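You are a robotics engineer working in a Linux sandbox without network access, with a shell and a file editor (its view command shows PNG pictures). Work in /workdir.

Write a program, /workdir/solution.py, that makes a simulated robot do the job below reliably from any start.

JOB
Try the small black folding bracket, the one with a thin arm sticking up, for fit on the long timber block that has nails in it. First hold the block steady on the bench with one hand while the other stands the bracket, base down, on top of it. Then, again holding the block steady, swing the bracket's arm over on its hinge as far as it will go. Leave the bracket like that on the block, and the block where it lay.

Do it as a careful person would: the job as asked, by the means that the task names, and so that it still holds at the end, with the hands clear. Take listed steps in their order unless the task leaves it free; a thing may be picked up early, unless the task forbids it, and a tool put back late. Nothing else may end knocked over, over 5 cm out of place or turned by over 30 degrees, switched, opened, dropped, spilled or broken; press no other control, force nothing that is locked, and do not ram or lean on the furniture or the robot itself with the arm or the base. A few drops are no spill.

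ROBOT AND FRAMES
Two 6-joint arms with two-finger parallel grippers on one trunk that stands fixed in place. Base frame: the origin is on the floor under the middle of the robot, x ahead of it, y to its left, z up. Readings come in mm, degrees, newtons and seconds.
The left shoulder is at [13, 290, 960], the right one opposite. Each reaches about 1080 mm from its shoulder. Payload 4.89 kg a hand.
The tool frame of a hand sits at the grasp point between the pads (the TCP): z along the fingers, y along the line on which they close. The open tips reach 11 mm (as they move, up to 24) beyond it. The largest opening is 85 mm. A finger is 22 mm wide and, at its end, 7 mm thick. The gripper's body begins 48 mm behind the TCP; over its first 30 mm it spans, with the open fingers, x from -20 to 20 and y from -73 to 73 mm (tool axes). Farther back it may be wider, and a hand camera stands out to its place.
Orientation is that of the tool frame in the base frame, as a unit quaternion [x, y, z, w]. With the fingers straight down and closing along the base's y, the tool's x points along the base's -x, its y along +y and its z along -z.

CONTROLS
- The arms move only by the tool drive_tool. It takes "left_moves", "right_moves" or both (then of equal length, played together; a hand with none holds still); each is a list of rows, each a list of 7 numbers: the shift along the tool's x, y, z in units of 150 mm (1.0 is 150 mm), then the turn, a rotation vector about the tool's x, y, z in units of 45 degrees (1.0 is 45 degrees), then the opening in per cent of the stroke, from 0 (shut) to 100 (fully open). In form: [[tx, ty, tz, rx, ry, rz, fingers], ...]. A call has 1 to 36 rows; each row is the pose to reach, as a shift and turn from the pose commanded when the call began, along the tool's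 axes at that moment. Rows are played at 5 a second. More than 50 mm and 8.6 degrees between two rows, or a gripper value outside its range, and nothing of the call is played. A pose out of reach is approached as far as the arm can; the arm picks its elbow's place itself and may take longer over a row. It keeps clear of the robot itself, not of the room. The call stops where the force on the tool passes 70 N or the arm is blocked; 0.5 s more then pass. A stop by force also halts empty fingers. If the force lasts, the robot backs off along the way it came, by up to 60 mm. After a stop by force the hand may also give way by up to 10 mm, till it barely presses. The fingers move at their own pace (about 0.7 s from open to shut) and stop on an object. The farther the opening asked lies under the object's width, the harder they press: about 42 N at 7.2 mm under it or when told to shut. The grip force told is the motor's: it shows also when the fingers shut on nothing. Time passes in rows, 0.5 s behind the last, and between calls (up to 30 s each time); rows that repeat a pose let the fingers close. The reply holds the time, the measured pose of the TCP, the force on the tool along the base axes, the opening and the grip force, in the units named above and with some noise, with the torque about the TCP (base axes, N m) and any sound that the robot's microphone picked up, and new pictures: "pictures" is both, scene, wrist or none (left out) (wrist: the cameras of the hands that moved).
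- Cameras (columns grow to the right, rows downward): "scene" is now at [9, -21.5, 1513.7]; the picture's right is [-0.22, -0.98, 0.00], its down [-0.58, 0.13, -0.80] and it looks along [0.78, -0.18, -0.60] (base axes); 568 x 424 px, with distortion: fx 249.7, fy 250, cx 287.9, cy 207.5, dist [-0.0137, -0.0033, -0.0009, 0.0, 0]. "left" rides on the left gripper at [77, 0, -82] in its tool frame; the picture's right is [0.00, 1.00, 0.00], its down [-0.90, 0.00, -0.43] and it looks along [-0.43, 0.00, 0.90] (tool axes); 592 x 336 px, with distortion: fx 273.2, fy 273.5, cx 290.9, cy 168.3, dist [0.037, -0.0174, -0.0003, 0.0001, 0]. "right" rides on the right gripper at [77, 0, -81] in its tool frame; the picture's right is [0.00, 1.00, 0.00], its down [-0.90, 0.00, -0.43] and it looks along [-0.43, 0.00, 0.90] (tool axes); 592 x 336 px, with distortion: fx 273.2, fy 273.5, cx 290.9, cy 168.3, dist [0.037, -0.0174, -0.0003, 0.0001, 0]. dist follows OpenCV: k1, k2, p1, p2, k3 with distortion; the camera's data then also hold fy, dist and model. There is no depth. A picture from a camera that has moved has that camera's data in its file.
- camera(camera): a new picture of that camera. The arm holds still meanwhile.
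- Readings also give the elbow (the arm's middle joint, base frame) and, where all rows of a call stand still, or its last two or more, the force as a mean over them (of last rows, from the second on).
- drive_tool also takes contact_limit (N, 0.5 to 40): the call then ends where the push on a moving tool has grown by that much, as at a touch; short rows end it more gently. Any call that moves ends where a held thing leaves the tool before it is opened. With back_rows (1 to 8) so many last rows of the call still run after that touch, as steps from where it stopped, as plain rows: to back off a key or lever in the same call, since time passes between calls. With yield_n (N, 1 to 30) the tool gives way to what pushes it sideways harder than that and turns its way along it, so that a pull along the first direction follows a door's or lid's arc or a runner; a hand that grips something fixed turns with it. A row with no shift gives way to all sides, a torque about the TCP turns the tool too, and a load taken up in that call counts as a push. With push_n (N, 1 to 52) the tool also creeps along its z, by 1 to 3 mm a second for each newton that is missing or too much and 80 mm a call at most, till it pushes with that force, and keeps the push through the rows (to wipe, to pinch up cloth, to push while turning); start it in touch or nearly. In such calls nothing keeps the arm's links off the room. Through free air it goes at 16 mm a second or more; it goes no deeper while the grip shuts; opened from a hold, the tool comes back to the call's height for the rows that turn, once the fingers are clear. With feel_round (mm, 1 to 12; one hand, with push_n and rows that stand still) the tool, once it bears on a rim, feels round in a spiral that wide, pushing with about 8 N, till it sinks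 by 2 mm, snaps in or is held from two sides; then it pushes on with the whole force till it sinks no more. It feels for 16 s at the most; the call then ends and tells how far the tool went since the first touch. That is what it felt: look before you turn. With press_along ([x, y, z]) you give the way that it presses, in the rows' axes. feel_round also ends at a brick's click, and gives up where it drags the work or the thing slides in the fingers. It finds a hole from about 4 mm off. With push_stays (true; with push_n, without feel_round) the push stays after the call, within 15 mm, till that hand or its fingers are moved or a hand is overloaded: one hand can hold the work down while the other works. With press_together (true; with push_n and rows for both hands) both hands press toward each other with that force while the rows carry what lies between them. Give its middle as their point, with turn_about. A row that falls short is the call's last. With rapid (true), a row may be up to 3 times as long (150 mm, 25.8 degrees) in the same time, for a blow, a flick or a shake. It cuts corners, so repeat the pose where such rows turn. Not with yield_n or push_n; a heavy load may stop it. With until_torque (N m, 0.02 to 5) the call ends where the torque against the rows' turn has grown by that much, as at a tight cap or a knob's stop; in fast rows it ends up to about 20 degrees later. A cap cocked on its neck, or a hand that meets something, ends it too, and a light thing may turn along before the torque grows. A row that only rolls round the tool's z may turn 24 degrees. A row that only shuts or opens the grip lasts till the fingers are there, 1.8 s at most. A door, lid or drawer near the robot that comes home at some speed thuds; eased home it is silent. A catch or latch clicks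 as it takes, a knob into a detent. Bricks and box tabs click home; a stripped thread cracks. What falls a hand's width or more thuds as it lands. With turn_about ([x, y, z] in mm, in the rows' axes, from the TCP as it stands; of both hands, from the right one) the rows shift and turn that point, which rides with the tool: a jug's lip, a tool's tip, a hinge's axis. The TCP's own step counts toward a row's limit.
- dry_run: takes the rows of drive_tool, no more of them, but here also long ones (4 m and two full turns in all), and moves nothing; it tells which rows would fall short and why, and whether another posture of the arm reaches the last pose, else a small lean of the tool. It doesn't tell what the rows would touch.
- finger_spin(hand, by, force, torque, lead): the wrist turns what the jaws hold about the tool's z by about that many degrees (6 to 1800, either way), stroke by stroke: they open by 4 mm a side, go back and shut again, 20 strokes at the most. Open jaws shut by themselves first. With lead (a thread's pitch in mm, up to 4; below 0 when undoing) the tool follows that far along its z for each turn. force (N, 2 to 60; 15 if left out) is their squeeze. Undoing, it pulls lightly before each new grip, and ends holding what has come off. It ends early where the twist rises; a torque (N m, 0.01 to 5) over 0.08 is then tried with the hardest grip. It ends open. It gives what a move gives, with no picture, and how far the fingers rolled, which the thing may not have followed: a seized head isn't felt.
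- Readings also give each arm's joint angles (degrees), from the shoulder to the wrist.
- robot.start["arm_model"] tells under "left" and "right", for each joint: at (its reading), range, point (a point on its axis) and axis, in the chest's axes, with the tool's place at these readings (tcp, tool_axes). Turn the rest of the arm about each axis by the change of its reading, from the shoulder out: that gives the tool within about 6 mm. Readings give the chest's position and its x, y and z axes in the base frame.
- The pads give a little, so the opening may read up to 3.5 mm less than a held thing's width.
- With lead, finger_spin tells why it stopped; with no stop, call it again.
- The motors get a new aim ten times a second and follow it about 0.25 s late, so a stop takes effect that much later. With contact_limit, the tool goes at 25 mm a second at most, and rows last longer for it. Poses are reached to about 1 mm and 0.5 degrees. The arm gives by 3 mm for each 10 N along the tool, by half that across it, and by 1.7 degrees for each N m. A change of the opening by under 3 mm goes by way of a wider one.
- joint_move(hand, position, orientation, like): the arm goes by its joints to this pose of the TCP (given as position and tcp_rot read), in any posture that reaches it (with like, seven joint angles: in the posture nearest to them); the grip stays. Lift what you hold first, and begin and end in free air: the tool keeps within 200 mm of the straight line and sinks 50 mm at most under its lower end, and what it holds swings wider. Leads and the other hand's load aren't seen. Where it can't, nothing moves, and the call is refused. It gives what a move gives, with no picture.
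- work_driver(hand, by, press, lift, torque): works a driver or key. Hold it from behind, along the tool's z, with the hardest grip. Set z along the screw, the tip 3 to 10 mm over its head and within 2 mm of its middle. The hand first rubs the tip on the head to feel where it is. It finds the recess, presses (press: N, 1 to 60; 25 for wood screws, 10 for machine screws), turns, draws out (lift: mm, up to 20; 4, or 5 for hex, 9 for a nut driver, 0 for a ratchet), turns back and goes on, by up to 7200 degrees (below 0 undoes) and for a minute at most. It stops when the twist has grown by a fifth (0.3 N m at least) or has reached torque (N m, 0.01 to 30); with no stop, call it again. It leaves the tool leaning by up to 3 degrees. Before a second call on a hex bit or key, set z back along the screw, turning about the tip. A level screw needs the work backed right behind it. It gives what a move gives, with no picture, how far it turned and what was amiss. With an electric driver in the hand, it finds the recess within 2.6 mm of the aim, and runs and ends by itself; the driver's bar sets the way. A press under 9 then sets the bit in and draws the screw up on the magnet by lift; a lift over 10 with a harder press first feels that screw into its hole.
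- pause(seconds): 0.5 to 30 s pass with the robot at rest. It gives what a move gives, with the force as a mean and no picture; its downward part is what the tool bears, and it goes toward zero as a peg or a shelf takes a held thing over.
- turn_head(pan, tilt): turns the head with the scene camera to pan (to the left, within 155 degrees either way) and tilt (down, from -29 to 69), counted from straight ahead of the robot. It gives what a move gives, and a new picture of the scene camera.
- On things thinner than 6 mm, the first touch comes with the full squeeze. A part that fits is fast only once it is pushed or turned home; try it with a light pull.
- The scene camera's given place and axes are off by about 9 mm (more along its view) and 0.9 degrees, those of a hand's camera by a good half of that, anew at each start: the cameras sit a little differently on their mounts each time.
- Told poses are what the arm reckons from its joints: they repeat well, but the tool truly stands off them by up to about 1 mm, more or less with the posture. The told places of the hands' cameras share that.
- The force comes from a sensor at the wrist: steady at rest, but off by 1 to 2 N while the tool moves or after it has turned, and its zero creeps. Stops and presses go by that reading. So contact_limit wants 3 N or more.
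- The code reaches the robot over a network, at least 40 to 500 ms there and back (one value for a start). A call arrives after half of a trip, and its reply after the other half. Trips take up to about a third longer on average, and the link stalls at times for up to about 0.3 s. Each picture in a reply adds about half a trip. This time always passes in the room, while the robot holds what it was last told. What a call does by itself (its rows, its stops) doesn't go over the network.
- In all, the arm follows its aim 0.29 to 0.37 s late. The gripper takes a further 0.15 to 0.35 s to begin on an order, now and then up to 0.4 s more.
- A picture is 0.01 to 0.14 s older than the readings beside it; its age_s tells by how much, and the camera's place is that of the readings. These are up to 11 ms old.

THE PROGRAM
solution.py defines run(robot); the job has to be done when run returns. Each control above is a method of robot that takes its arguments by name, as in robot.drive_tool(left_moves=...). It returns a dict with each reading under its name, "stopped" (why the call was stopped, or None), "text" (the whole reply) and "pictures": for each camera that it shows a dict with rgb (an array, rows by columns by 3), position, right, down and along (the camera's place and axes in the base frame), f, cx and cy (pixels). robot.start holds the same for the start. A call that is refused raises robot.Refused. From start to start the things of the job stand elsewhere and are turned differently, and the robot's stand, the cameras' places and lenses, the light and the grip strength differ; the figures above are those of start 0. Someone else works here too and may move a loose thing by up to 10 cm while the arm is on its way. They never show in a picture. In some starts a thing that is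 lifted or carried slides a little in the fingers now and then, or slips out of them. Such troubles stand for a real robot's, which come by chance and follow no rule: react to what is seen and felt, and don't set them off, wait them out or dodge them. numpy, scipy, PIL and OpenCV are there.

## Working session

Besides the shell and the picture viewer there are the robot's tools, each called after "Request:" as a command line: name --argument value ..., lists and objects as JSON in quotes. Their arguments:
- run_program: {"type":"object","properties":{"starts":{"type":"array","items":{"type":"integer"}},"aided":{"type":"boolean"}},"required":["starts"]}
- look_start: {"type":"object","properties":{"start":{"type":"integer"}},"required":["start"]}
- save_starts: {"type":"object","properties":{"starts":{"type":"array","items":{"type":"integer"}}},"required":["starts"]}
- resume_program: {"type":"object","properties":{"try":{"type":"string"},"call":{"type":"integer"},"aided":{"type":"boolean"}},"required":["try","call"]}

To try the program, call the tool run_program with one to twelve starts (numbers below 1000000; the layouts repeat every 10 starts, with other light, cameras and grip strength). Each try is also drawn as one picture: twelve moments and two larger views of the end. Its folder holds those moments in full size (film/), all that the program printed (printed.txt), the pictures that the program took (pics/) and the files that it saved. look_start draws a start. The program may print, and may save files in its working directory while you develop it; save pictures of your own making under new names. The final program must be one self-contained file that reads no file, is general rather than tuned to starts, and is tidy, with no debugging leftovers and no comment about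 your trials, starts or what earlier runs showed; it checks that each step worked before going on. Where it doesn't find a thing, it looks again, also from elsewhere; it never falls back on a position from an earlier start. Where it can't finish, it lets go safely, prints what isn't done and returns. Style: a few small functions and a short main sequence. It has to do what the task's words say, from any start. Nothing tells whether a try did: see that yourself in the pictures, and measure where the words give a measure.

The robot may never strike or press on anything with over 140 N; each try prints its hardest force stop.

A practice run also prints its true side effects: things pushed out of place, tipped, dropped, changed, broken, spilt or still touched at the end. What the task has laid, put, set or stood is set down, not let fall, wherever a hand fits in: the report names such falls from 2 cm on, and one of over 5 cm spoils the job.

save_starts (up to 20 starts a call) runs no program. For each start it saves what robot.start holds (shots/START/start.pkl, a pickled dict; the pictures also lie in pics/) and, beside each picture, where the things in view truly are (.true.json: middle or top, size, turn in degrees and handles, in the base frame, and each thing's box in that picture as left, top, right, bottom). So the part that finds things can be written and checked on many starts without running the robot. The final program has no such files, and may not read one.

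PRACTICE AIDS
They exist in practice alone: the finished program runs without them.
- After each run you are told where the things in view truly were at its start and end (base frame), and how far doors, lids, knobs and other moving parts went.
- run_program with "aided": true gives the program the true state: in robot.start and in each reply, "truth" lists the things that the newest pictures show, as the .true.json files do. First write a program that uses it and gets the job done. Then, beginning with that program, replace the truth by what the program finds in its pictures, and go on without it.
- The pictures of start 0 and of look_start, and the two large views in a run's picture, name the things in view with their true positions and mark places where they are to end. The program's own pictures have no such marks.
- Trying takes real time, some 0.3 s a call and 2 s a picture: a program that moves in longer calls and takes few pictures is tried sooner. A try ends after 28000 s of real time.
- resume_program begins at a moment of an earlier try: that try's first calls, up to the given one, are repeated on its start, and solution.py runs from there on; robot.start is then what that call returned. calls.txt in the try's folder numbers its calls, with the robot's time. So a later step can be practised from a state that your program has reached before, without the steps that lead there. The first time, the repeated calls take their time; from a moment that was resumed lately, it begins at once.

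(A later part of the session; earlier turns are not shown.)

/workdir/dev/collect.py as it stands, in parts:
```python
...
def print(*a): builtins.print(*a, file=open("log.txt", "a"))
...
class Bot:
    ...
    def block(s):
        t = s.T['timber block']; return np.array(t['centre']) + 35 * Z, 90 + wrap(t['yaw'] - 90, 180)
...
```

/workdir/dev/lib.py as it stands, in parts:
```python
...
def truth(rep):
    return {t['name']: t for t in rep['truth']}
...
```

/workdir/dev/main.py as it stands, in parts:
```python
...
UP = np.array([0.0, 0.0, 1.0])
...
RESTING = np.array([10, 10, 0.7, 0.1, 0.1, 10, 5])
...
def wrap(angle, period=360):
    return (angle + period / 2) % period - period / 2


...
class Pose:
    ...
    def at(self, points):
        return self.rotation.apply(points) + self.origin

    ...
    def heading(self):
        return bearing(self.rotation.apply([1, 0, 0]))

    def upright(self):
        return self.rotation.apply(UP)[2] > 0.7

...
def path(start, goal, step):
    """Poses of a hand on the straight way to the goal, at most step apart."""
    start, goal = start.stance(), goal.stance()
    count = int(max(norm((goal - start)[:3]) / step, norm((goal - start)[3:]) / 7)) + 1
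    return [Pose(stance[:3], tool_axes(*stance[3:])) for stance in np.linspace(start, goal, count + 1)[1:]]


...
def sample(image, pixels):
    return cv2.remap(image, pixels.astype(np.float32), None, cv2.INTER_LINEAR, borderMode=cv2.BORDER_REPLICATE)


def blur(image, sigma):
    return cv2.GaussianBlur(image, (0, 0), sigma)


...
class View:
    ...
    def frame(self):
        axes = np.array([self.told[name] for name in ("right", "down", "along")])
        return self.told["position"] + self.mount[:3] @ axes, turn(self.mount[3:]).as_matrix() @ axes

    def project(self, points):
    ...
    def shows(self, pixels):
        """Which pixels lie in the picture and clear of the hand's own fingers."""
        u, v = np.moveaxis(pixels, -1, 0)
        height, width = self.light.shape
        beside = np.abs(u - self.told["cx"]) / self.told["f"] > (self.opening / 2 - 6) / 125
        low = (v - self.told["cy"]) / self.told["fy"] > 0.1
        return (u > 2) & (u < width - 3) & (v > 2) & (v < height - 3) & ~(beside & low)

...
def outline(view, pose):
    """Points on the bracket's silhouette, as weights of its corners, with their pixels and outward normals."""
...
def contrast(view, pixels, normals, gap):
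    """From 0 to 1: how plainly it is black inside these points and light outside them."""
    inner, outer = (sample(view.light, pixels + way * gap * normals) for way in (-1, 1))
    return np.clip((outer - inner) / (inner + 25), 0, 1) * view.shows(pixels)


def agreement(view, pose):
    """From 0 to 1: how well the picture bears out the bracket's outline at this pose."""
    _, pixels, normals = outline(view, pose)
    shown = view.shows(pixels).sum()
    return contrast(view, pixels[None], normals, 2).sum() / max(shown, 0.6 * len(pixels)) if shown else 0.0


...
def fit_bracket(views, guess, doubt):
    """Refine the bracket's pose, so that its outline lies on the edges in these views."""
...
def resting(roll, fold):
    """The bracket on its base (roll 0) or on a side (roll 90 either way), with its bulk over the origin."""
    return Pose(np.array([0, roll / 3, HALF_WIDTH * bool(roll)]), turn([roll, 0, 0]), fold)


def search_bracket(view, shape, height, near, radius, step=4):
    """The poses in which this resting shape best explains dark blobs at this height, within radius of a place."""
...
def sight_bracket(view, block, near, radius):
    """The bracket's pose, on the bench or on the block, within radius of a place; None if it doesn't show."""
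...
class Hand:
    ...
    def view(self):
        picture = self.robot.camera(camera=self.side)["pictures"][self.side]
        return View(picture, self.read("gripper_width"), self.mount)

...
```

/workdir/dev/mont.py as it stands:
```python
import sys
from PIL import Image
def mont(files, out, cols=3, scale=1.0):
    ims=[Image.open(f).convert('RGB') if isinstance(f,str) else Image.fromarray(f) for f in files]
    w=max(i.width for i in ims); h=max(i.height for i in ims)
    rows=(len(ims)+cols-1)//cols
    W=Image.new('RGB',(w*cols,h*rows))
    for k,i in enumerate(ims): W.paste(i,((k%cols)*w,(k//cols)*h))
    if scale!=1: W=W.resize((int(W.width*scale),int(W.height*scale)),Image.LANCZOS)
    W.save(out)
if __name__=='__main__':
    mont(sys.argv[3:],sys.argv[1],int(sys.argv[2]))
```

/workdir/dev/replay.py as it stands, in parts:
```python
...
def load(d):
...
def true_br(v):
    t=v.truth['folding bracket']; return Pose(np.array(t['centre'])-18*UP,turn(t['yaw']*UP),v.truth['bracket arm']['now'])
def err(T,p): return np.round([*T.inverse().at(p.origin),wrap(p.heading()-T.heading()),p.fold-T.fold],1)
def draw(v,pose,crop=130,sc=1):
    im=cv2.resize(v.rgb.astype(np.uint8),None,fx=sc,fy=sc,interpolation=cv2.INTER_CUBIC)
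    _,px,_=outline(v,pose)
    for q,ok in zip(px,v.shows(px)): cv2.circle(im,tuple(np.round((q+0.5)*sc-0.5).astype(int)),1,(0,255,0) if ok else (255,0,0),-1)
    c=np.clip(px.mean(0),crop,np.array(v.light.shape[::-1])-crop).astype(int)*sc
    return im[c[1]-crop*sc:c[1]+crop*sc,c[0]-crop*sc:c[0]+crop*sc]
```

View /workdir/m0.png

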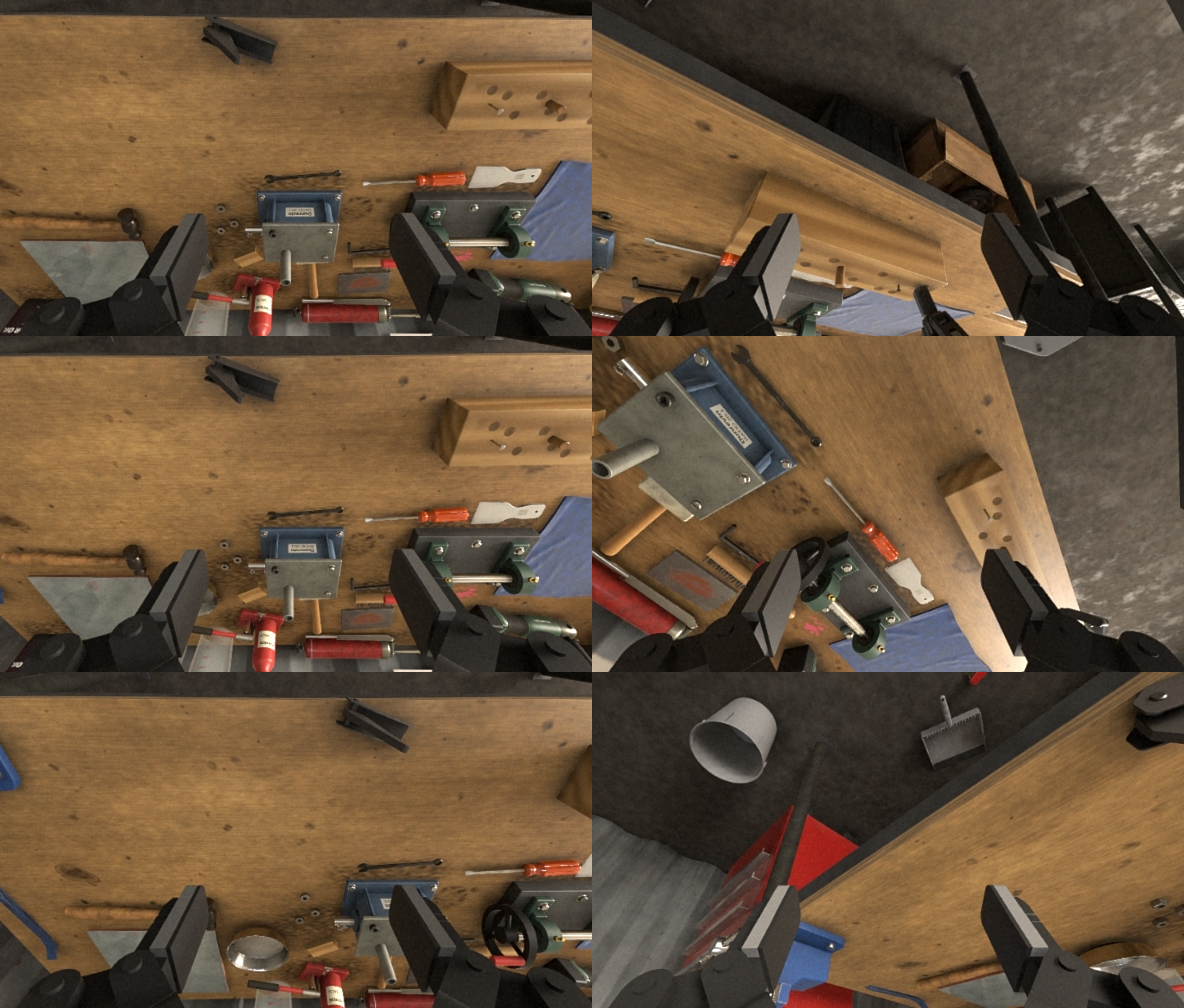

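```bash
cd /workdir; cat > /tmp/v.py <<'E'
import sys; sys.path.insert(0,'/workdir/dev')
from replay import *
V,b=load('021_start205'); ims=[]
def drawc(v,pose,crop=60,sc=5):
    im=cv2.resize(v.rgb.astype(np.uint8),None,fx=sc,fy=sc,interpolation=cv2.INTER_CUBIC)
    _,px,n=outline(v,pose); c=contrast(v,px[None],n,2)[0]
    for q,k in zip(px,c): cv2.circle(im,tuple(np.round((q+0.5)*sc-0.5).astype(int)),2,(int(255*(1-k)),int(255*k),0),-1)
    c=np.clip(px.mean(0),crop,np.array(v.light.shape[::-1])-crop).astype(int)*sc
    return im[c[1]-crop*sc:c[1]+crop*sc,c[0]-crop*sc:c[0]+crop*sc]
for i in (20,34):
    v=V[i]; T=true_br(v); p=fit_bracket([v],T,RESTING); print(agreement(v,T),agreement(v,p),err(T,p)); ims.append(drawc(v,p))
    g=sight_bracket(v,b,np.array([13,-290,960.]),1000); print(g.origin,agreement(v,g),g.upright(),g.fold); ims.append(drawc(v,g))
mont(ims,'/workdir/m0.png',2)
E
python3 /tmp/v.py
```

```text
0.387364319392613 0.614640294978049 [-6.5 -1.2 -0.   1.3  0.7]
[513.868244   152.6574455  955.88680032] 0.7555377 False 30.0
0.4239498169954158 0.5664030606629419 [-5.6 -0.7 -0.2 -1.5  1.7]
[ 522.07502994 -561.47293673  955.94283683] 0.6791779 False 50.0
```

View /workdir/m0.png

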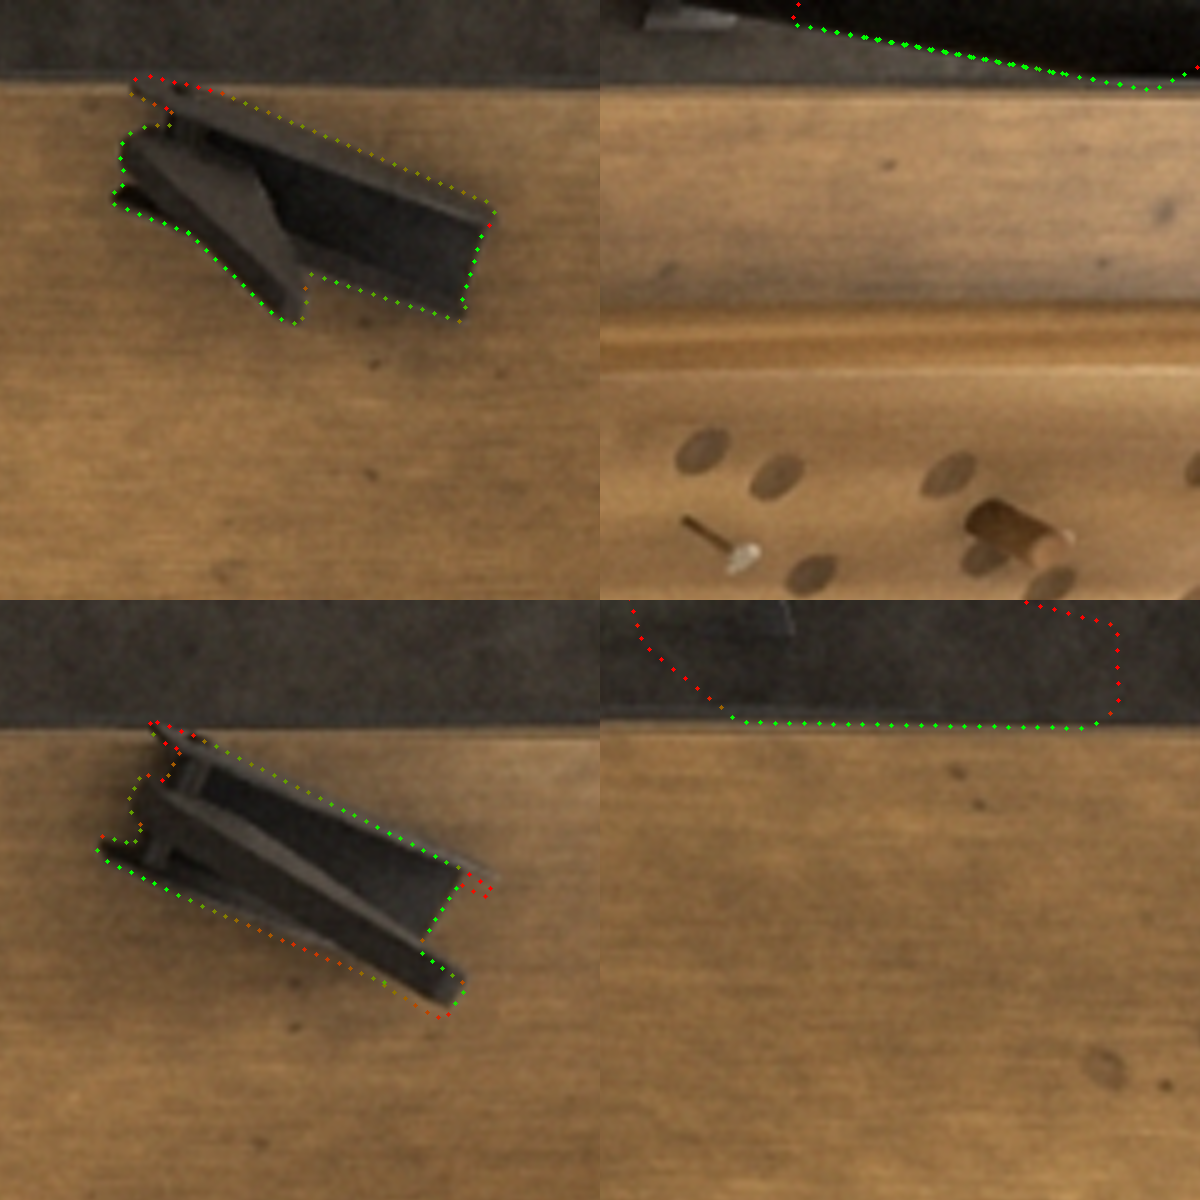

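```bash
cd /workdir; ls shots | wc -l; ls shots | tr '\n' ' '; ls shots/$(ls shots | head -1) shots/$(ls shots | head -1)/pics; cat dev/data.py | head -40; cat > /tmp/v.py <<'E'
import sys,glob,os,pickle,collections
C=collections.Counter()
for d in sorted(glob.glob('/workdir/runs/*/log.pkl')):
    log=pickle.load(open(d,'rb'))
    tr=any('truth' in r for n,o,r,w in log)
    k=[(i,w.split('>')[-4:]) for i,(n,o,r,w) in enumerate(log) if n=='camera' and o['camera']=='right' and 'measure_block' not in w]
    for i,w in k: C[(d.split('/')[-2][:3],tr,'>'.join(w))]+=1
for k,v in sorted(C.items()): print(k,v)
E
python3 /tmp/v.py | awk '{print}' | head -90
```

```text
20
0 1 10 11 12 13 14 15 16 17 18 19 2 3 4 5 6 7 8 9 shots/0:
pics
start.pkl

shots/0/pics:
000_left.json
000_left.png
000_left.true.json
000_right.json
000_right.png
000_right.true.json
000_scene.json
000_scene.png
000_scene.true.json
import pickle,glob,numpy as np,sys
sys.path.insert(0,'/workdir/dev')
from mont import mont
def load(pattern='runs/00[56]*'):
    D={}
    for d in sorted(glob.glob('/workdir/'+pattern)):
        k=int(d.split('start')[1]); D[k]={}; T={}
        for tag,rep in pickle.load(open(d+'/log.pkl','rb')):
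            T={**T,**{t['name']:t for t in rep['truth']}}
            for c,p in rep['pictures'].items(): D[k][tag,c]=dict(p,camera=c,truth=T,rep=rep)
    return dict(sorted(D.items()))Traceback (most recent call last):
  File "/tmp/v.py", line 5, in <module>
    tr=any('truth' in r for n,o,r,w in log)
  File "/tmp/v.py", line 5, in <genexpr>
    tr=any('truth' in r for n,o,r,w in log)
                            ^^^^^^^
ValueError: not enough values to unpack (expected 4, got 2)
```

```bash
cd /workdir; cat > /tmp/v.py <<'E'
import sys,glob,os,pickle,collections
C=collections.Counter()
for d in sorted(glob.glob('/workdir/runs/0[12]*/log.pkl')):
    log=pickle.load(open(d,'rb'))
    if len(log[0])!=4: print('skip',d); continue
    tr=any('truth' in r for n,o,r,w in log)
    k=[(i,w.split('>')[3:-1]) for i,(n,o,r,w) in enumerate(log) if n=='camera' and o['camera']=='right' and 'measure_block' not in w]
    for i,w in k: C[(tr,'>'.join(w))]+=1
for k,v in sorted(C.items()): print(k,v)
E
python3 /tmp/v.py; cat shots/0/pics/000_right.true.json | head -c 900
```

```text
(True, 'carry>bring') 119
(True, 'carry>set_down') 14
(True, 'find_bracket><genexpr>>look_from') 5
(True, 'find_bracket>close_view>look_at>look_from') 79
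(True, 'find_bracket>inspect_bracket>look_at>look_from') 27
(True, 'find_bracket>look_from') 79
(True, 'inspect_bracket>look_at>look_from') 42
(True, 'pick') 122
(True, 'right_bracket>fetch>pick') 8
(True, 'stand_bracket>carry>bring') 32
(True, 'stand_bracket>find_bracket><genexpr>>look_from') 8
(True, 'stand_bracket>find_bracket>close_view>look_at>look_from') 33
(True, 'stand_bracket>find_bracket>inspect_bracket>look_at>look_from') 46
(True, 'stand_bracket>find_bracket>look_from') 35
(True, 'stand_bracket>pick') 18
(True, 'stand_bracket>pick_up_fallen') 5
(True, 'stand_bracket>pick_up_fallen>pick') 68
(True, 'stand_bracket>right_bracket>fetch') 4
(True, 'stand_bracket>right_bracket>fetch>pick') 8
(True, 'stand_bracket>right_bracket>tip_up') 2
(True, 'stand_bracket>right_bracket>tip_up>pick') 3
{"time_s": 0.0, "things": [{"name": "timber block", "centre": [642.0, 71.0, 975.0], "size": [300.0, 90.0, 70.0], "yaw": -73.0, "tilt": 0, "foot_top_z": [940.0, 1010.0], "box": [332, 210, 524, 309]}, {"name": "folding bracket", "centre": [637.0, -175.0, 958.0], "size": [108.0, 32.0, 36.0], "yaw": 112.0, "tilt": 0, "foot_top_z": [940.0, 976.0], "box": [256, 230, 315, 264]}, {"name": "bracket arm", "centre": [645.0, -195.0, 995.0], "handles": [[645.0, -172.0, 1026.0]], "moves": "turns", "axis": [-0.93, -0.37, 0.0], "pivot": [651.0, -212.0, 960.0], "now": 0.0, "shut_open": [0.0, 55.0], "box": [259, 252, 293, 295]}, {"name": "started nail", "centre": [613.0, 167.0, 1017.0], "moves": "slides", "axis": [0.0, 0.0, -1.0], "now": 0.0, "shut_open": [0.0, 28.0], "box": [490, 262, 505, 278]}, {"name": "beech dowel", "centre": [639.0, 81.0, 1010.0], "moves": "slides", "axis": [0.0, 0.0, -1.0], "now": 
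```

```bash
cd /workdir; cat > dev/mkset.py <<'E'
"""all find/close/pick views with truth -> /tmp/set.pkl"""
import sys,glob; sys.path.insert(0,'/workdir/dev')
from replay import *
from multiprocessing import Pool
def one(d):
    try: V,b=load(d)
    except Exception as e: print(d,e); return []
    log=pickle.load(open('/workdir/runs/'+d+'/log.pkl','rb'))
    out=[]
    for i,v in V.items():
        w=v.where
        if 'measure_block' in w or 'bring' in w or 'set_down' in w or 'folding bracket' not in v.truth or b is None: continue
        kind='pick' if w.split('>')[-2]=='pick' else 'close' if 'look_at' in w else 'look' if 'look_from' in w else None
        if not kind: continue
        fresh=any(t['name']=='folding bracket' for t in log[i][2].get('truth',[]))
        t=v.truth['folding bracket']; p=None
        if fresh and t['tilt']<5 and 'bracket arm' in v.truth and t['centre'][2]>900: p=fit_bracket([v],true_br(v),RESTING)
        v.told={k:(x if k!='rgb' else None) for k,x in v.told.items()}; v.mount=v.mount.copy()
        v.rgb=v.rgb.astype(np.uint8); v.light=None; v.truth={k:v.truth.get(k) for k in('folding bracket','bracket arm')}
        out.append(dict(run=d,i=i,kind=kind,view=v,block=b,fresh=fresh,true=p))
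    return out
if __name__=='__main__':
    runs=[d.split('/')[-2] for d in sorted(glob.glob('/workdir/runs/0[1-9]*/log.pkl'))]
    with Pool(2) as p: S=sum(p.map(one,runs,1),[])
    pickle.dump(S,open('/tmp/set.pkl','wb')); print(len(S))
E
time python3 dev/mkset.py; ls -la /tmp/set.pkl; free -g
```

```text
581
-rw-r--r-- 1 agent agent 347535551 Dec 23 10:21 /tmp/set.pkl
               total        used        free      shared  buff/cache   available
Mem:               3           0           2           0           1           3
Swap:              0           0           0
real	0m23.477s
user	0m41.098s
sys	0m3.686s
```

```bash
cd /workdir; cat > dev/var1.py <<'E'
import sys; sys.path.insert(0,'/workdir/dev')
from replay import *
def fix(v):
    v=__import__('copy').copy(v)
    v.rgb=v.rgb.astype(np.float32); v.light=blur(2*v.rgb.max(-1)-v.rgb.min(-1),0.7); v.soft=blur(v.rgb,0.7); return v
def cols(v,p,gap=2):
    _,px,n=outline(v,p)
    if not len(px): return np.zeros((0,3)),np.zeros((0,3)),np.zeros(0,bool)
    return (*(sample(v.soft,px[None]+w*gap*n)[0] for w in(-1,1)),v.shows(px))
L=lambda c:2*c.max(-1)-c.min(-1)
lg=lambda c:np.log(c+10)
def warm(c): c=lg(c); return c[:,0]-c[:,2]
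def lum(c): return lg(c.max(-1))
VAR={'old':lambda i,o:np.clip((L(o)-L(i))/(L(i)+25),0,1),
 'l+2w':lambda i,o:np.clip(lum(o)-lum(i)+2*(warm(o)-warm(i)),0,1),
 'l+3w':lambda i,o:np.clip(lum(o)-lum(i)+3*(warm(o)-warm(i)),0,1),
 '.5l+3w':lambda i,o:np.clip(.5*(lum(o)-lum(i))+3*(warm(o)-warm(i)),0,1),
 '4w':lambda i,o:np.clip(4*(warm(o)-warm(i)),0,1),
 'l+2w*1.5':lambda i,o:np.clip(1.5*(lum(o)-lum(i))+3*(warm(o)-warm(i)),0,1),
}
if __name__=='__main__':
    S=pickle.load(open('/tmp/set.pkl','rb')); R={}
    for s in S:
        if not s['true']: continue
        i,o,sh=cols(fix(s['view']),s['true'])
        if sh.mean()<(0.95 if s['kind']!='pick' else 0.3): continue
        R.setdefault(s['kind'],[]).append(([f(i,o)[sh].mean() for f in VAR.values()],s['run'],s['i']))
    print(list(VAR))
    for k,r in R.items():
        A=np.array([x[0] for x in r]); print(k,len(A))
        for q in (0,5,25,50,90): print('  ',q,np.round(np.percentile(A,q,0),2))
        for j in np.argsort(A[:,1])[:5]: print('     ',r[j][1:],np.round(A[j],2))
E
time python3 dev/var1.py
```

```text
['old', 'l+2w', 'l+3w', '.5l+3w', '4w', 'l+2w*1.5']
look 75
   0 [0.55 0.74 0.78 0.55 0.27 0.79]
   5 [0.58 0.76 0.84 0.71 0.38 0.87]
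   25 [0.66 0.81 0.89 0.82 0.63 0.92]
   50 [0.89 0.94 0.95 0.84 0.74 0.98]
   90 [0.98 0.98 0.98 0.92 0.86 0.99]
      ('021_start205', 57) [0.59 0.74 0.81 0.71 0.66 0.84]
      ('018_start111', 33) [0.68 0.75 0.78 0.75 0.75 0.79]
      ('021_start205', 34) [0.57 0.75 0.83 0.74 0.7  0.86]
      ('021_start205', 142) [0.57 0.75 0.84 0.74 0.71 0.87]
      ('021_start205', 126) [0.57 0.76 0.85 0.76 0.73 0.89]
close 142
   0 [nan nan nan nan nan nan]
   5 [nan nan nan nan nan nan]
   25 [nan nan nan nan nan nan]
   50 [nan nan nan nan nan nan]
   90 [nan nan nan nan nan nan]
      ('010_start106', 44) [0.63 0.69 0.7  0.67 0.62 0.73]
      ('012_start106', 39) [0.67 0.71 0.72 0.68 0.62 0.75]
      ('010_start106', 40) [0.67 0.72 0.73 0.69 0.64 0.76]
      ('012_start116', 51) [0.7  0.73 0.74 0.66 0.54 0.78]
      ('014_start114', 40) [0.8  0.81 0.81 0.73 0.63 0.82]
pick 142
   0 [nan nan nan nan nan nan]
   5 [nan nan nan nan nan nan]
   25 [nan nan nan nan nan nan]
   50 [nan nan nan nan nan nan]
   90 [nan nan nan nan nan nan]
      ('019_start112', 27) [0.64 0.72 0.76 0.72 0.66 0.78]
      ('015_start113', 54) [0.69 0.74 0.77 0.73 0.7  0.79]
      ('021_start205', 192) [0.66 0.74 0.78 0.66 0.48 0.83]
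      ('015_start113', 69) [0.77 0.75 0.77 0.73 0.69 0.78]
      ('021_start205', 45) [0.64 0.75 0.8  0.73 0.63 0.84]/workdir/dev/var1.py:26: RuntimeWarning: Mean of empty slice.
  if sh.mean()<(0.95 if s['kind']!='pick' else 0.3): continue
numpy/_core/_methods.py:144: RuntimeWarning: invalid value encountered in scalar divide
  ret = ret.dtype.type(ret / rcount)
/workdir/dev/var1.py:27: RuntimeWarning: Mean of empty slice.
  R.setdefault(s['kind'],[]).append(([f(i,o)[sh].mean() for f in VAR.values()],s['run'],s['i']))

real	0m8.710s
user	0m7.948s
sys	0m0.953s
```

```bash
cd /workdir; cat > dev/cands2.py <<'E'
import sys,time,os; os.environ['OMP_NUM_THREADS']=os.environ['OPENBLAS_NUM_THREADS']='1'; sys.path.insert(0,'/workdir/dev')
from var1 import *
import main
cv2.setNumThreads(1)
from multiprocessing import Pool
def contrast2(view,pixels,normals,gap):
    inner,outer=(sample(view.tone,pixels+way*gap*normals) for way in(-1,1))
    return np.clip(outer-inner,0,1)*view.shows(pixels)
main.contrast=contrast2
def one(s):
    v=fix(s['view']); c=np.log(v.soft+10); v.tone=3*c[...,0]-2*c[...,2]; block=s['block']; top=block.origin[2]; C=[]
    pos,axes=v.frame()
    near,rad=(np.array([13,-290,960.]),1000) if s['kind']=='look' else (pos+300*axes[2],150)
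    for fold,roll,su in product((0,15,30,50),(0,90,-90),((top-70,near,rad),(top,block.origin,160))):
        C+=[(fold,roll,su[0]==top,p) for p in main.search_bracket(v,resting(roll,fold),*su)]
    return dict(s,C=C)
if __name__=='__main__':
    S=pickle.load(open('/tmp/set.pkl','rb')); seen=set(); J=[]
    for s in S:
        if s['kind']=='pick': continue
        v=s['view']; t=v.truth['folding bracket']
        key=(s['run'].split('start')[1],s['kind'],tuple(np.round(v.told['position']/60)),tuple(np.round(np.array(t['centre'])/30)),t['tilt']>20)
        onblock=t['centre'][2]>1000
        if key in seen or (onblock and s['kind']=='close' and s['i']%4): continue
        seen.add(key); J.append(s)
    del S; print(len(J),sum(s['kind']=='look' for s in J),flush=True)
    with Pool(2) as p: pickle.dump(p.map(one,J,1),open('/tmp/c2.pkl','wb'))
E
time python3 dev/cands2.py
```

```text
163 67
Still running in the background as job /tmp/bash_jobs.1000/f610bf1c479a (pid 4750).
```

```bash
cd /workdir; cat > dev/score2.py <<'E'
import sys; sys.path.insert(0,'/workdir/dev')
from var1 import *
import os
def right(v,p):
    t=v.truth['folding bracket']; a=v.truth['bracket arm']
    return norm(p.at(18*UP)-t['centre'])<12 and abs(wrap(p.heading()-t['yaw']))<7 and (not a or abs(p.fold-a['now'])<8) and p.upright()==(t['tilt']<20)
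if not os.path.exists('/tmp/f2.pkl'):
    D=pickle.load(open('/tmp/c2.pkl','rb')); F=[]
    for s in D:
        v=fix(s['view']); t=v.truth['folding bracket']
        F.append(dict(run=s['run'],i=s['i'],kind=s['kind'],fresh=s['fresh'],t=t,
          C=[dict(k=c[:3],p=c[3],cols=cols(v,c[3]),right=right(v,c[3]),d=norm(c[3].origin[:2]-t['centre'][:2]),px=v.project(c[3].origin)) for c in s['C']]))
    pickle.dump(F,open('/tmp/f2.pkl','wb'))
F=pickle.load(open('/tmp/f2.pkl','rb'))
dark=lambda i,th=135,w=50:1-np.clip((L(i)-th)/w,0,1)
VAR.update({'l+2w*dark':lambda i,o:VAR['l+2w'](i,o)*dark(i),'l+3w*dark':lambda i,o:VAR['l+3w'](i,o)*dark(i),
 '.5l+3w*dark':lambda i,o:VAR['.5l+3w'](i,o)*dark(i),
 'l+2w*dark*wood':lambda i,o:VAR['l+2w'](i,o)*dark(i)*np.clip(warm(o)/0.2,0,1),})
def agr(c,f,least=1.0):
    i,o,sh=c['cols']
    return f(i,o)[sh].sum()/max(sh.sum(),least*len(sh)) if sh.any() else 0
if __name__=='__main__':
  for kind in('look','close'):
    print(kind)
    for name,f in VAR.items():
        T=[];X=[]
        for s in F:
            if s['kind']!=kind: continue
            a=[(agr(c,f),c) for c in s['C']]
            r=[x for x,c in a if c['right'] and c['cols'][2].mean()>0.9]
            if r: T.append(max(r))
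            X.append(max([x for x,c in a if c['d']>90],default=0))
        print(f'  {name:16}',len(T),'true',np.round(np.percentile(T,[0,5,25,50]),2),'false',np.round(np.percentile(X,[50,75,95,100]),2))
E
time python3 dev/score2.py
```

```text
look
  old              43 true [0.57 0.63 0.83 0.91] false [0.55 0.58 0.66 0.7 ]
  l+2w             43 true [0.75 0.78 0.91 0.95] false [0.66 0.7  0.73 0.75]
  l+3w             43 true [0.79 0.83 0.94 0.97] false [0.71 0.74 0.79 0.8 ]
  .5l+3w           43 true [0.55 0.72 0.82 0.86] false [0.68 0.72 0.75 0.76]
  4w               43 true [0.28 0.39 0.61 0.71] false [0.69 0.74 0.76 0.77]
  l+2w*1.5         43 true [0.79 0.86 0.97 0.98] false [0.73 0.76 0.81 0.82]
  l+2w*dark        43 true [0.74 0.78 0.88 0.94] false [0.65 0.69 0.72 0.75]
  l+3w*dark        43 true [0.78 0.79 0.9  0.96] false [0.68 0.73 0.77 0.8 ]
  .5l+3w*dark      43 true [0.52 0.65 0.79 0.85] false [0.65 0.71 0.74 0.76]
  l+2w*dark*wood   43 true [0.74 0.78 0.88 0.94] false [0.57 0.62 0.68 0.7 ]
close
  old              79 true [0.63 0.76 0.84 0.92] false [0.44 0.53 0.6  0.66]
  l+2w             79 true [0.69 0.81 0.9  0.97] false [0.5  0.58 0.64 0.71]
  l+3w             79 true [0.7  0.81 0.92 0.97] false [0.52 0.6  0.68 0.73]
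  .5l+3w           79 true [0.67 0.72 0.79 0.88] false [0.49 0.56 0.62 0.72]
  4w               79 true [0.36 0.46 0.61 0.71] false [0.48 0.56 0.63 0.73]
  l+2w*1.5         79 true [0.73 0.82 0.92 0.99] false [0.54 0.63 0.72 0.79]
  l+2w*dark        79 true [0.69 0.8  0.89 0.95] false [0.47 0.57 0.62 0.69]
  l+3w*dark        79 true [0.7  0.81 0.9  0.96] false [0.49 0.58 0.63 0.72]
  .5l+3w*dark      79 true [0.62 0.71 0.79 0.87] false [0.47 0.54 0.61 0.67]
  l+2w*dark*wood   79 true [0.68 0.78 0.89 0.95] false [0.46 0.51 0.58 0.69]
real	0m20.416s
user	0m20.192s
sys	0m0.328s
```

```bash
cd /workdir; cat > /tmp/v.py <<'E'
import sys; sys.path.insert(0,'/workdir/dev')
from score2 import *
D=pickle.load(open('/tmp/c2.pkl','rb')); f=VAR['l+2w*dark*wood']; X=[]
for s,d in zip(F,D):
    a=[(agr(c,f),c) for c in s['C'] if c['d']>90]
    if a: x,c=max(a,key=lambda e:e[0]); X.append((x,c,d))
X.sort(key=lambda e:-e[0]); ims=[]
for x,c,d in X[:24]:
    print(round(x,2),d['run'],d['i'],d['kind'],c['k'],np.round(c['p'].origin),round(c['p'].fold)); ims.append(draw(fix(d['view']),c['p'],50,2))
mont(ims,'/workdir/m0.png',6)
E
python3 /tmp/v.py
```

```text
0.7 018_start118 34 look (50, -90, np.False_) [ 915. -195.  956.] 56
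0.69 012_start118 20 look (50, -90, np.False_) [ 914. -194.  956.] 56
0.69 010_start106 44 close (30, -90, np.False_) [758. 139. 956.] 34
0.69 010_start104 75 look (50, 90, np.False_) [ 969. -288.  956.] 57
0.69 018_start118 46 look (50, 0, np.False_) [ 537. -272.  940.] 54
0.67 018_start117 34 look (50, -90, np.False_) [ 921. -193.  956.] 56
0.67 021_start205 92 close (30, 90, np.False_) [ 446. -813.  956.] 30
0.67 012_start116 20 look (50, 90, np.False_) [ 866. -235.  956.] 57
0.66 012_start117 20 look (50, -90, np.False_) [ 919. -193.  956.] 56
0.66 021_start208 20 look (50, -90, np.False_) [ 916. -195.  956.] 55
0.65 021_start205 20 look (50, -90, np.False_) [ 864. -158.  956.] 56
0.65 010_start106 20 look (50, 90, np.False_) [ 868. -235.  956.] 56
0.65 010_start106 50 look (50, 90, np.False_) [ 920. -283.  956.] 57
0.65 018_start118 38 look (50, -90, np.False_) [ 916. -197.  956.] 60
0.65 010_start106 42 look (50, -90, np.False_) [ 867. -155.  956.] 56
0.63 021_start205 40 look (50, -90, np.False_) [ 865. -158.  956.] 52
0.63 021_start205 30 look (50, 0, np.False_) [ 879. -154.  940.] 55
0.63 012_start106 20 look (50, -90, np.False_) [ 867. -155.  956.] 56
0.63 010_start104 69 look (50, 90, np.False_) [825. 233. 956.] 48
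0.62 021_start205 38 look (50, -90, np.False_) [ 872. -164.  956.] 55
0.62 021_start209 20 look (50, -90, np.False_) [ 965. -213.  956.] 54
0.62 010_start106 46 look (50, 0, np.False_) [ 919. -269.  940.] 50
0.61 016_start115 70 look (50, 90, np.False_) [ 919. -286.  956.] 56
0.61 018_start115 92 close (50, 90, np.False_) [756. 155. 956.] 44
```

View /workdir/m0.png

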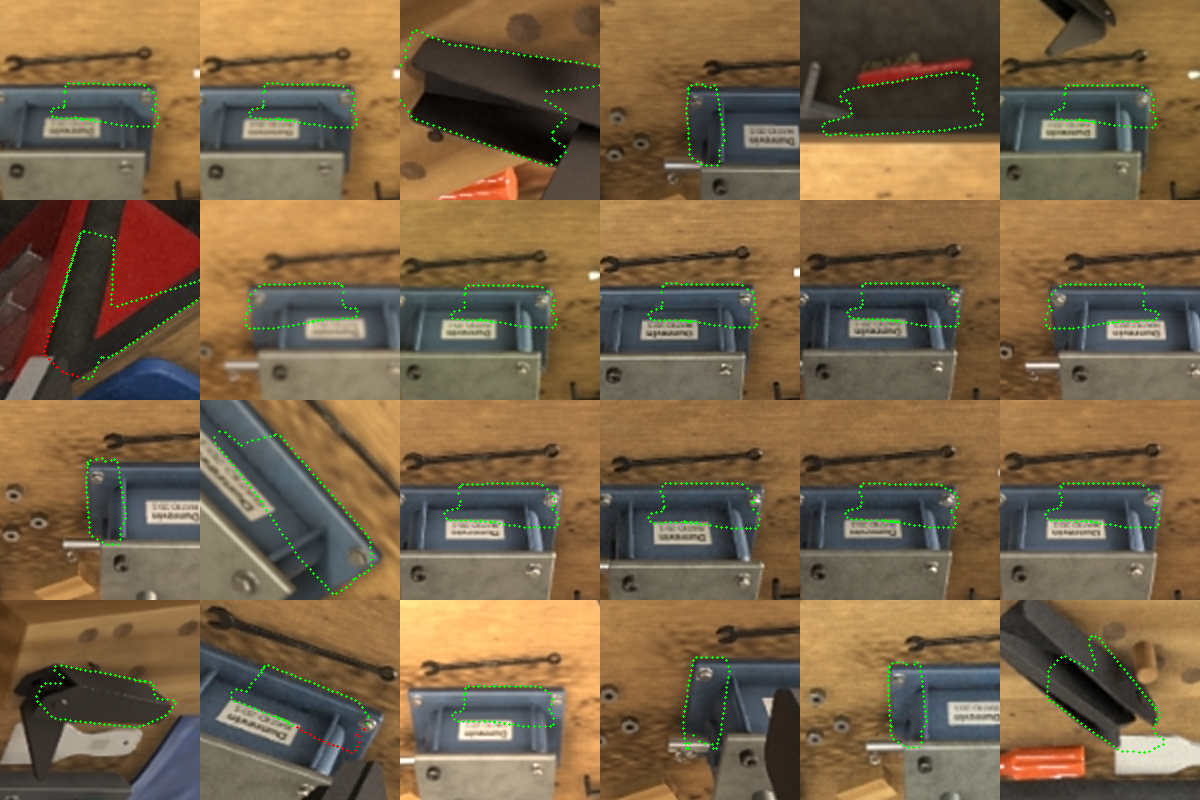

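```bash
cd /workdir; cat > /tmp/v.py <<'E'
import sys; sys.path.insert(0,'/workdir/dev')
from score2 import *
def tone(c,k,off=10): return (1+k)*np.log(c.max(-1)+off)-k*np.log(c.min(-1)+off)
def mk(k,g=1,off=10): return lambda i,o:np.clip(g*(tone(o,k,off)-tone(i,k,off)),0,1)
wood=lambda o:np.clip(warm(o)/0.2,0,1)
notblue=lambda i:np.clip(1+(warm(i)+0.05)/0.15,0,1)
V={'old':VAR['old'],'s1':mk(1),'s2':mk(2),'s3':mk(3),'s4':mk(4),'s2g1.5':mk(2,1.5),'s3o25':mk(3,1,25),'s4o25':mk(4,1,25),'s5o40':mk(5,1,40),
 's2*wood':lambda i,o:mk(2)(i,o)*wood(o),'s3*wood':lambda i,o:mk(3)(i,o)*wood(o),
 'w2*wood*notblue':lambda i,o:VAR['l+2w'](i,o)*wood(o)*notblue(i),
 'w3*wood*notblue':lambda i,o:VAR['l+3w'](i,o)*wood(o)*notblue(i),}
for kind in('look','close'):
    print(kind)
    for name,f in V.items():
        T=[];X=[];bad=0
        for s in F:
            if s['kind']!=kind: continue
            a=[(agr(c,f),c) for c in s['C']]
            r=[x for x,c in a if c['right'] and c['cols'][2].mean()>0.9]
            X.append(max([x for x,c in a if c['d']>130],default=0))
            if r: T.append(max(r)); bad+=T[-1]<max([x for x,c in a if not c['right']],default=0)
        print(f'  {name:16}',len(T),'true',np.round(np.percentile(T,[0,5,25,50]),2),'false',np.round(np.percentile(X,[50,75,95,100]),2),bad)
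E
python3 /tmp/v.py
```

```text
look
  old              43 true [0.57 0.63 0.83 0.91] false [0.55 0.58 0.66 0.7 ] 2
  s1               43 true [0.58 0.66 0.84 0.89] false [0.56 0.6  0.66 0.73] 3
  s2               43 true [0.75 0.78 0.92 0.95] false [0.59 0.63 0.71 0.79] 2
  s3               43 true [0.79 0.83 0.94 0.97] false [0.61 0.66 0.73 0.81] 2
  s4               43 true [0.79 0.84 0.94 0.97] false [0.63 0.68 0.74 0.82] 2
  s2g1.5           43 true [0.79 0.86 0.97 0.98] false [0.65 0.69 0.76 0.84] 2
  s3o25            43 true [0.78 0.79 0.94 0.97] false [0.59 0.64 0.72 0.79] 2
  s4o25            43 true [0.79 0.85 0.96 0.98] false [0.61 0.66 0.74 0.8 ] 2
  s5o40            43 true [0.79 0.86 0.97 0.98] false [0.62 0.66 0.74 0.8 ] 2
  s2*wood          43 true [0.75 0.78 0.91 0.95] false [0.55 0.6  0.69 0.71] 2
  s3*wood          43 true [0.79 0.83 0.94 0.97] false [0.57 0.62 0.71 0.72] 2
  w2*wood*notblue  43 true [0.75 0.78 0.91 0.95] false [0.54 0.56 0.68 0.71] 2
  w3*wood*notblue  43 true [0.79 0.83 0.94 0.97] false [0.55 0.58 0.7  0.72] 2
close
  old              79 true [0.63 0.76 0.84 0.92] false [0.39 0.51 0.58 0.66] 5
  s1               79 true [0.65 0.76 0.86 0.92] false [0.4  0.52 0.57 0.68] 5
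  s2               79 true [0.69 0.81 0.92 0.97] false [0.44 0.54 0.6  0.71] 4
  s3               79 true [0.7  0.81 0.94 0.97] false [0.46 0.55 0.62 0.73] 4
  s4               79 true [0.7  0.81 0.94 0.98] false [0.47 0.56 0.64 0.74] 5
  s2g1.5           79 true [0.73 0.83 0.95 0.99] false [0.49 0.59 0.67 0.73] 2
  s3o25            79 true [0.7  0.8  0.93 0.98] false [0.45 0.54 0.6  0.72] 4
  s4o25            79 true [0.7  0.81 0.94 0.98] false [0.47 0.55 0.63 0.73] 4
  s5o40            79 true [0.7  0.8  0.95 0.99] false [0.47 0.55 0.63 0.73] 4
  s2*wood          79 true [0.69 0.79 0.9  0.97] false [0.42 0.51 0.58 0.71] 4
  s3*wood          79 true [0.7  0.79 0.91 0.97] false [0.44 0.51 0.6  0.73] 4
  w2*wood*notblue  79 true [0.69 0.79 0.9  0.97] false [0.41 0.5  0.58 0.71] 4
  w3*wood*notblue  79 true [0.69 0.79 0.91 0.97] false [0.43 0.52 0.6  0.73] 4
```

```bash
cd /workdir; cat > /tmp/v.py <<'E'
import sys; sys.path.insert(0,'/workdir/dev')
from score2 import *
def tone(c,k,off=10): return (1+k)*np.log(c.max(-1)+off)-k*np.log(c.min(-1)+off)
def mk(k,g=1,off=10): return lambda i,o:np.clip(g*(tone(o,k,off)-tone(i,k,off)),0,1)
D=pickle.load(open('/tmp/c2.pkl','rb')); f=mk(4,1,25); X=[];B=[]
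for s,d in zip(F,D):
    a=[(agr(c,f),c) for c in s['C']]
    far=[e for e in a if e[1]['d']>130]
    if far: x,c=max(far,key=lambda e:e[0]); X.append((x,c,d))
    r=[e for e in a if e[1]['right']]; w=[e for e in a if not e[1]['right']]
    if r and w:
        r=max(r,key=lambda e:e[0]); w=max(w,key=lambda e:e[0])
        if r[0]<w[0] and r[1]['cols'][2].mean()>0.9: B+=[(*r,d),(*w,d)]
X.sort(key=lambda e:-e[0]); ims=[]
for x,c,d in X[:18]+B:
    print(round(x,2),d['run'],d['i'],d['kind'],c['k'],np.round(c['p'].origin),round(c['p'].fold),c['right']); ims.append(draw(fix(d['view']),c['p'],66,2))
mont(ims,'/workdir/m0.png',6,0.75)
E
python3 /tmp/v.py
```

```text
0.8 010_start104 75 look (50, 90, np.False_) [ 969. -288.  956.] 57 False
0.75 012_start116 20 look (50, 90, np.False_) [ 866. -235.  956.] 57 False
0.74 012_start118 20 look (50, 90, np.False_) [ 911. -193.  956.] 49 False
0.74 018_start118 34 look (50, -90, np.False_) [ 915. -195.  956.] 56 False
0.73 010_start106 50 look (50, 90, np.False_) [ 920. -283.  956.] 57 False
0.73 021_start205 92 close (30, 90, np.False_) [ 446. -813.  956.] 30 False
0.72 021_start205 40 look (50, 90, np.False_) [ 919. -285.  956.] 56 False
0.72 021_start209 20 look (50, -90, np.False_) [ 965. -195.  956.] 54 False
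0.72 016_start115 70 look (50, -90, np.False_) [ 916. -286.  956.] 57 False
0.71 012_start117 20 look (50, -90, np.False_) [ 919. -193.  956.] 56 False
0.71 018_start117 34 look (50, -90, np.False_) [ 921. -193.  956.] 56 False
0.71 018_start118 46 look (30, 0, np.False_) [ 536. -268.  940.] 30 False
0.7 015_start115 42 look (50, 90, np.False_) [ 912. -285.  956.] 53 False
0.69 021_start205 20 look (50, 90, np.False_) [ 861. -164.  956.] 52 False
0.69 018_start118 38 look (50, -90, np.False_) [ 916. -197.  956.] 60 False
0.68 010_start106 20 look (50, 90, np.False_) [ 868. -235.  956.] 56 False
0.67 021_start208 20 look (50, -90, np.False_) [ 916. -195.  956.] 55 False
0.66 018_start118 40 look (15, 0, np.False_) [ 966. -317.  940.] 12 False
0.73 010_start106 40 close (0, 0, np.True_) [ 687.  192. 1010.] 2 True
0.76 010_start106 40 close (50, 0, np.True_) [ 687.  192. 1010.] 59 False
0.7 010_start106 44 close (0, 0, np.True_) [ 687.  192. 1010.] 2 True
0.74 010_start106 44 close (50, 0, np.True_) [ 687.  192. 1010.] 58 False
0.83 014_start106 40 close (0, 0, np.True_) [ 687.  193. 1010.] 1 True
0.83 014_start106 40 close (50, 0, np.True_) [ 687.  193. 1010.] 56 False
0.79 015_start115 42 look (0, -90, np.False_) [ 594. -140.  956.] 1 True
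0.85 015_start115 42 look (50, -90, np.False_) [ 595. -140.  956.] 63 False
0.81 015_start115 53 close (0, -90, np.False_) [ 595. -139.  956.] 1 True
0.82 015_start115 53 close (50, -90, np.False_) [ 594. -139.  956.] 62 False
0.81 018_start111 33 look (15, 0, np.False_) [ 791. -132.  940.] 16 True
0.88 018_start111 33 look (50, -90, np.False_) [ 787. -116.  956.] 61 False
```

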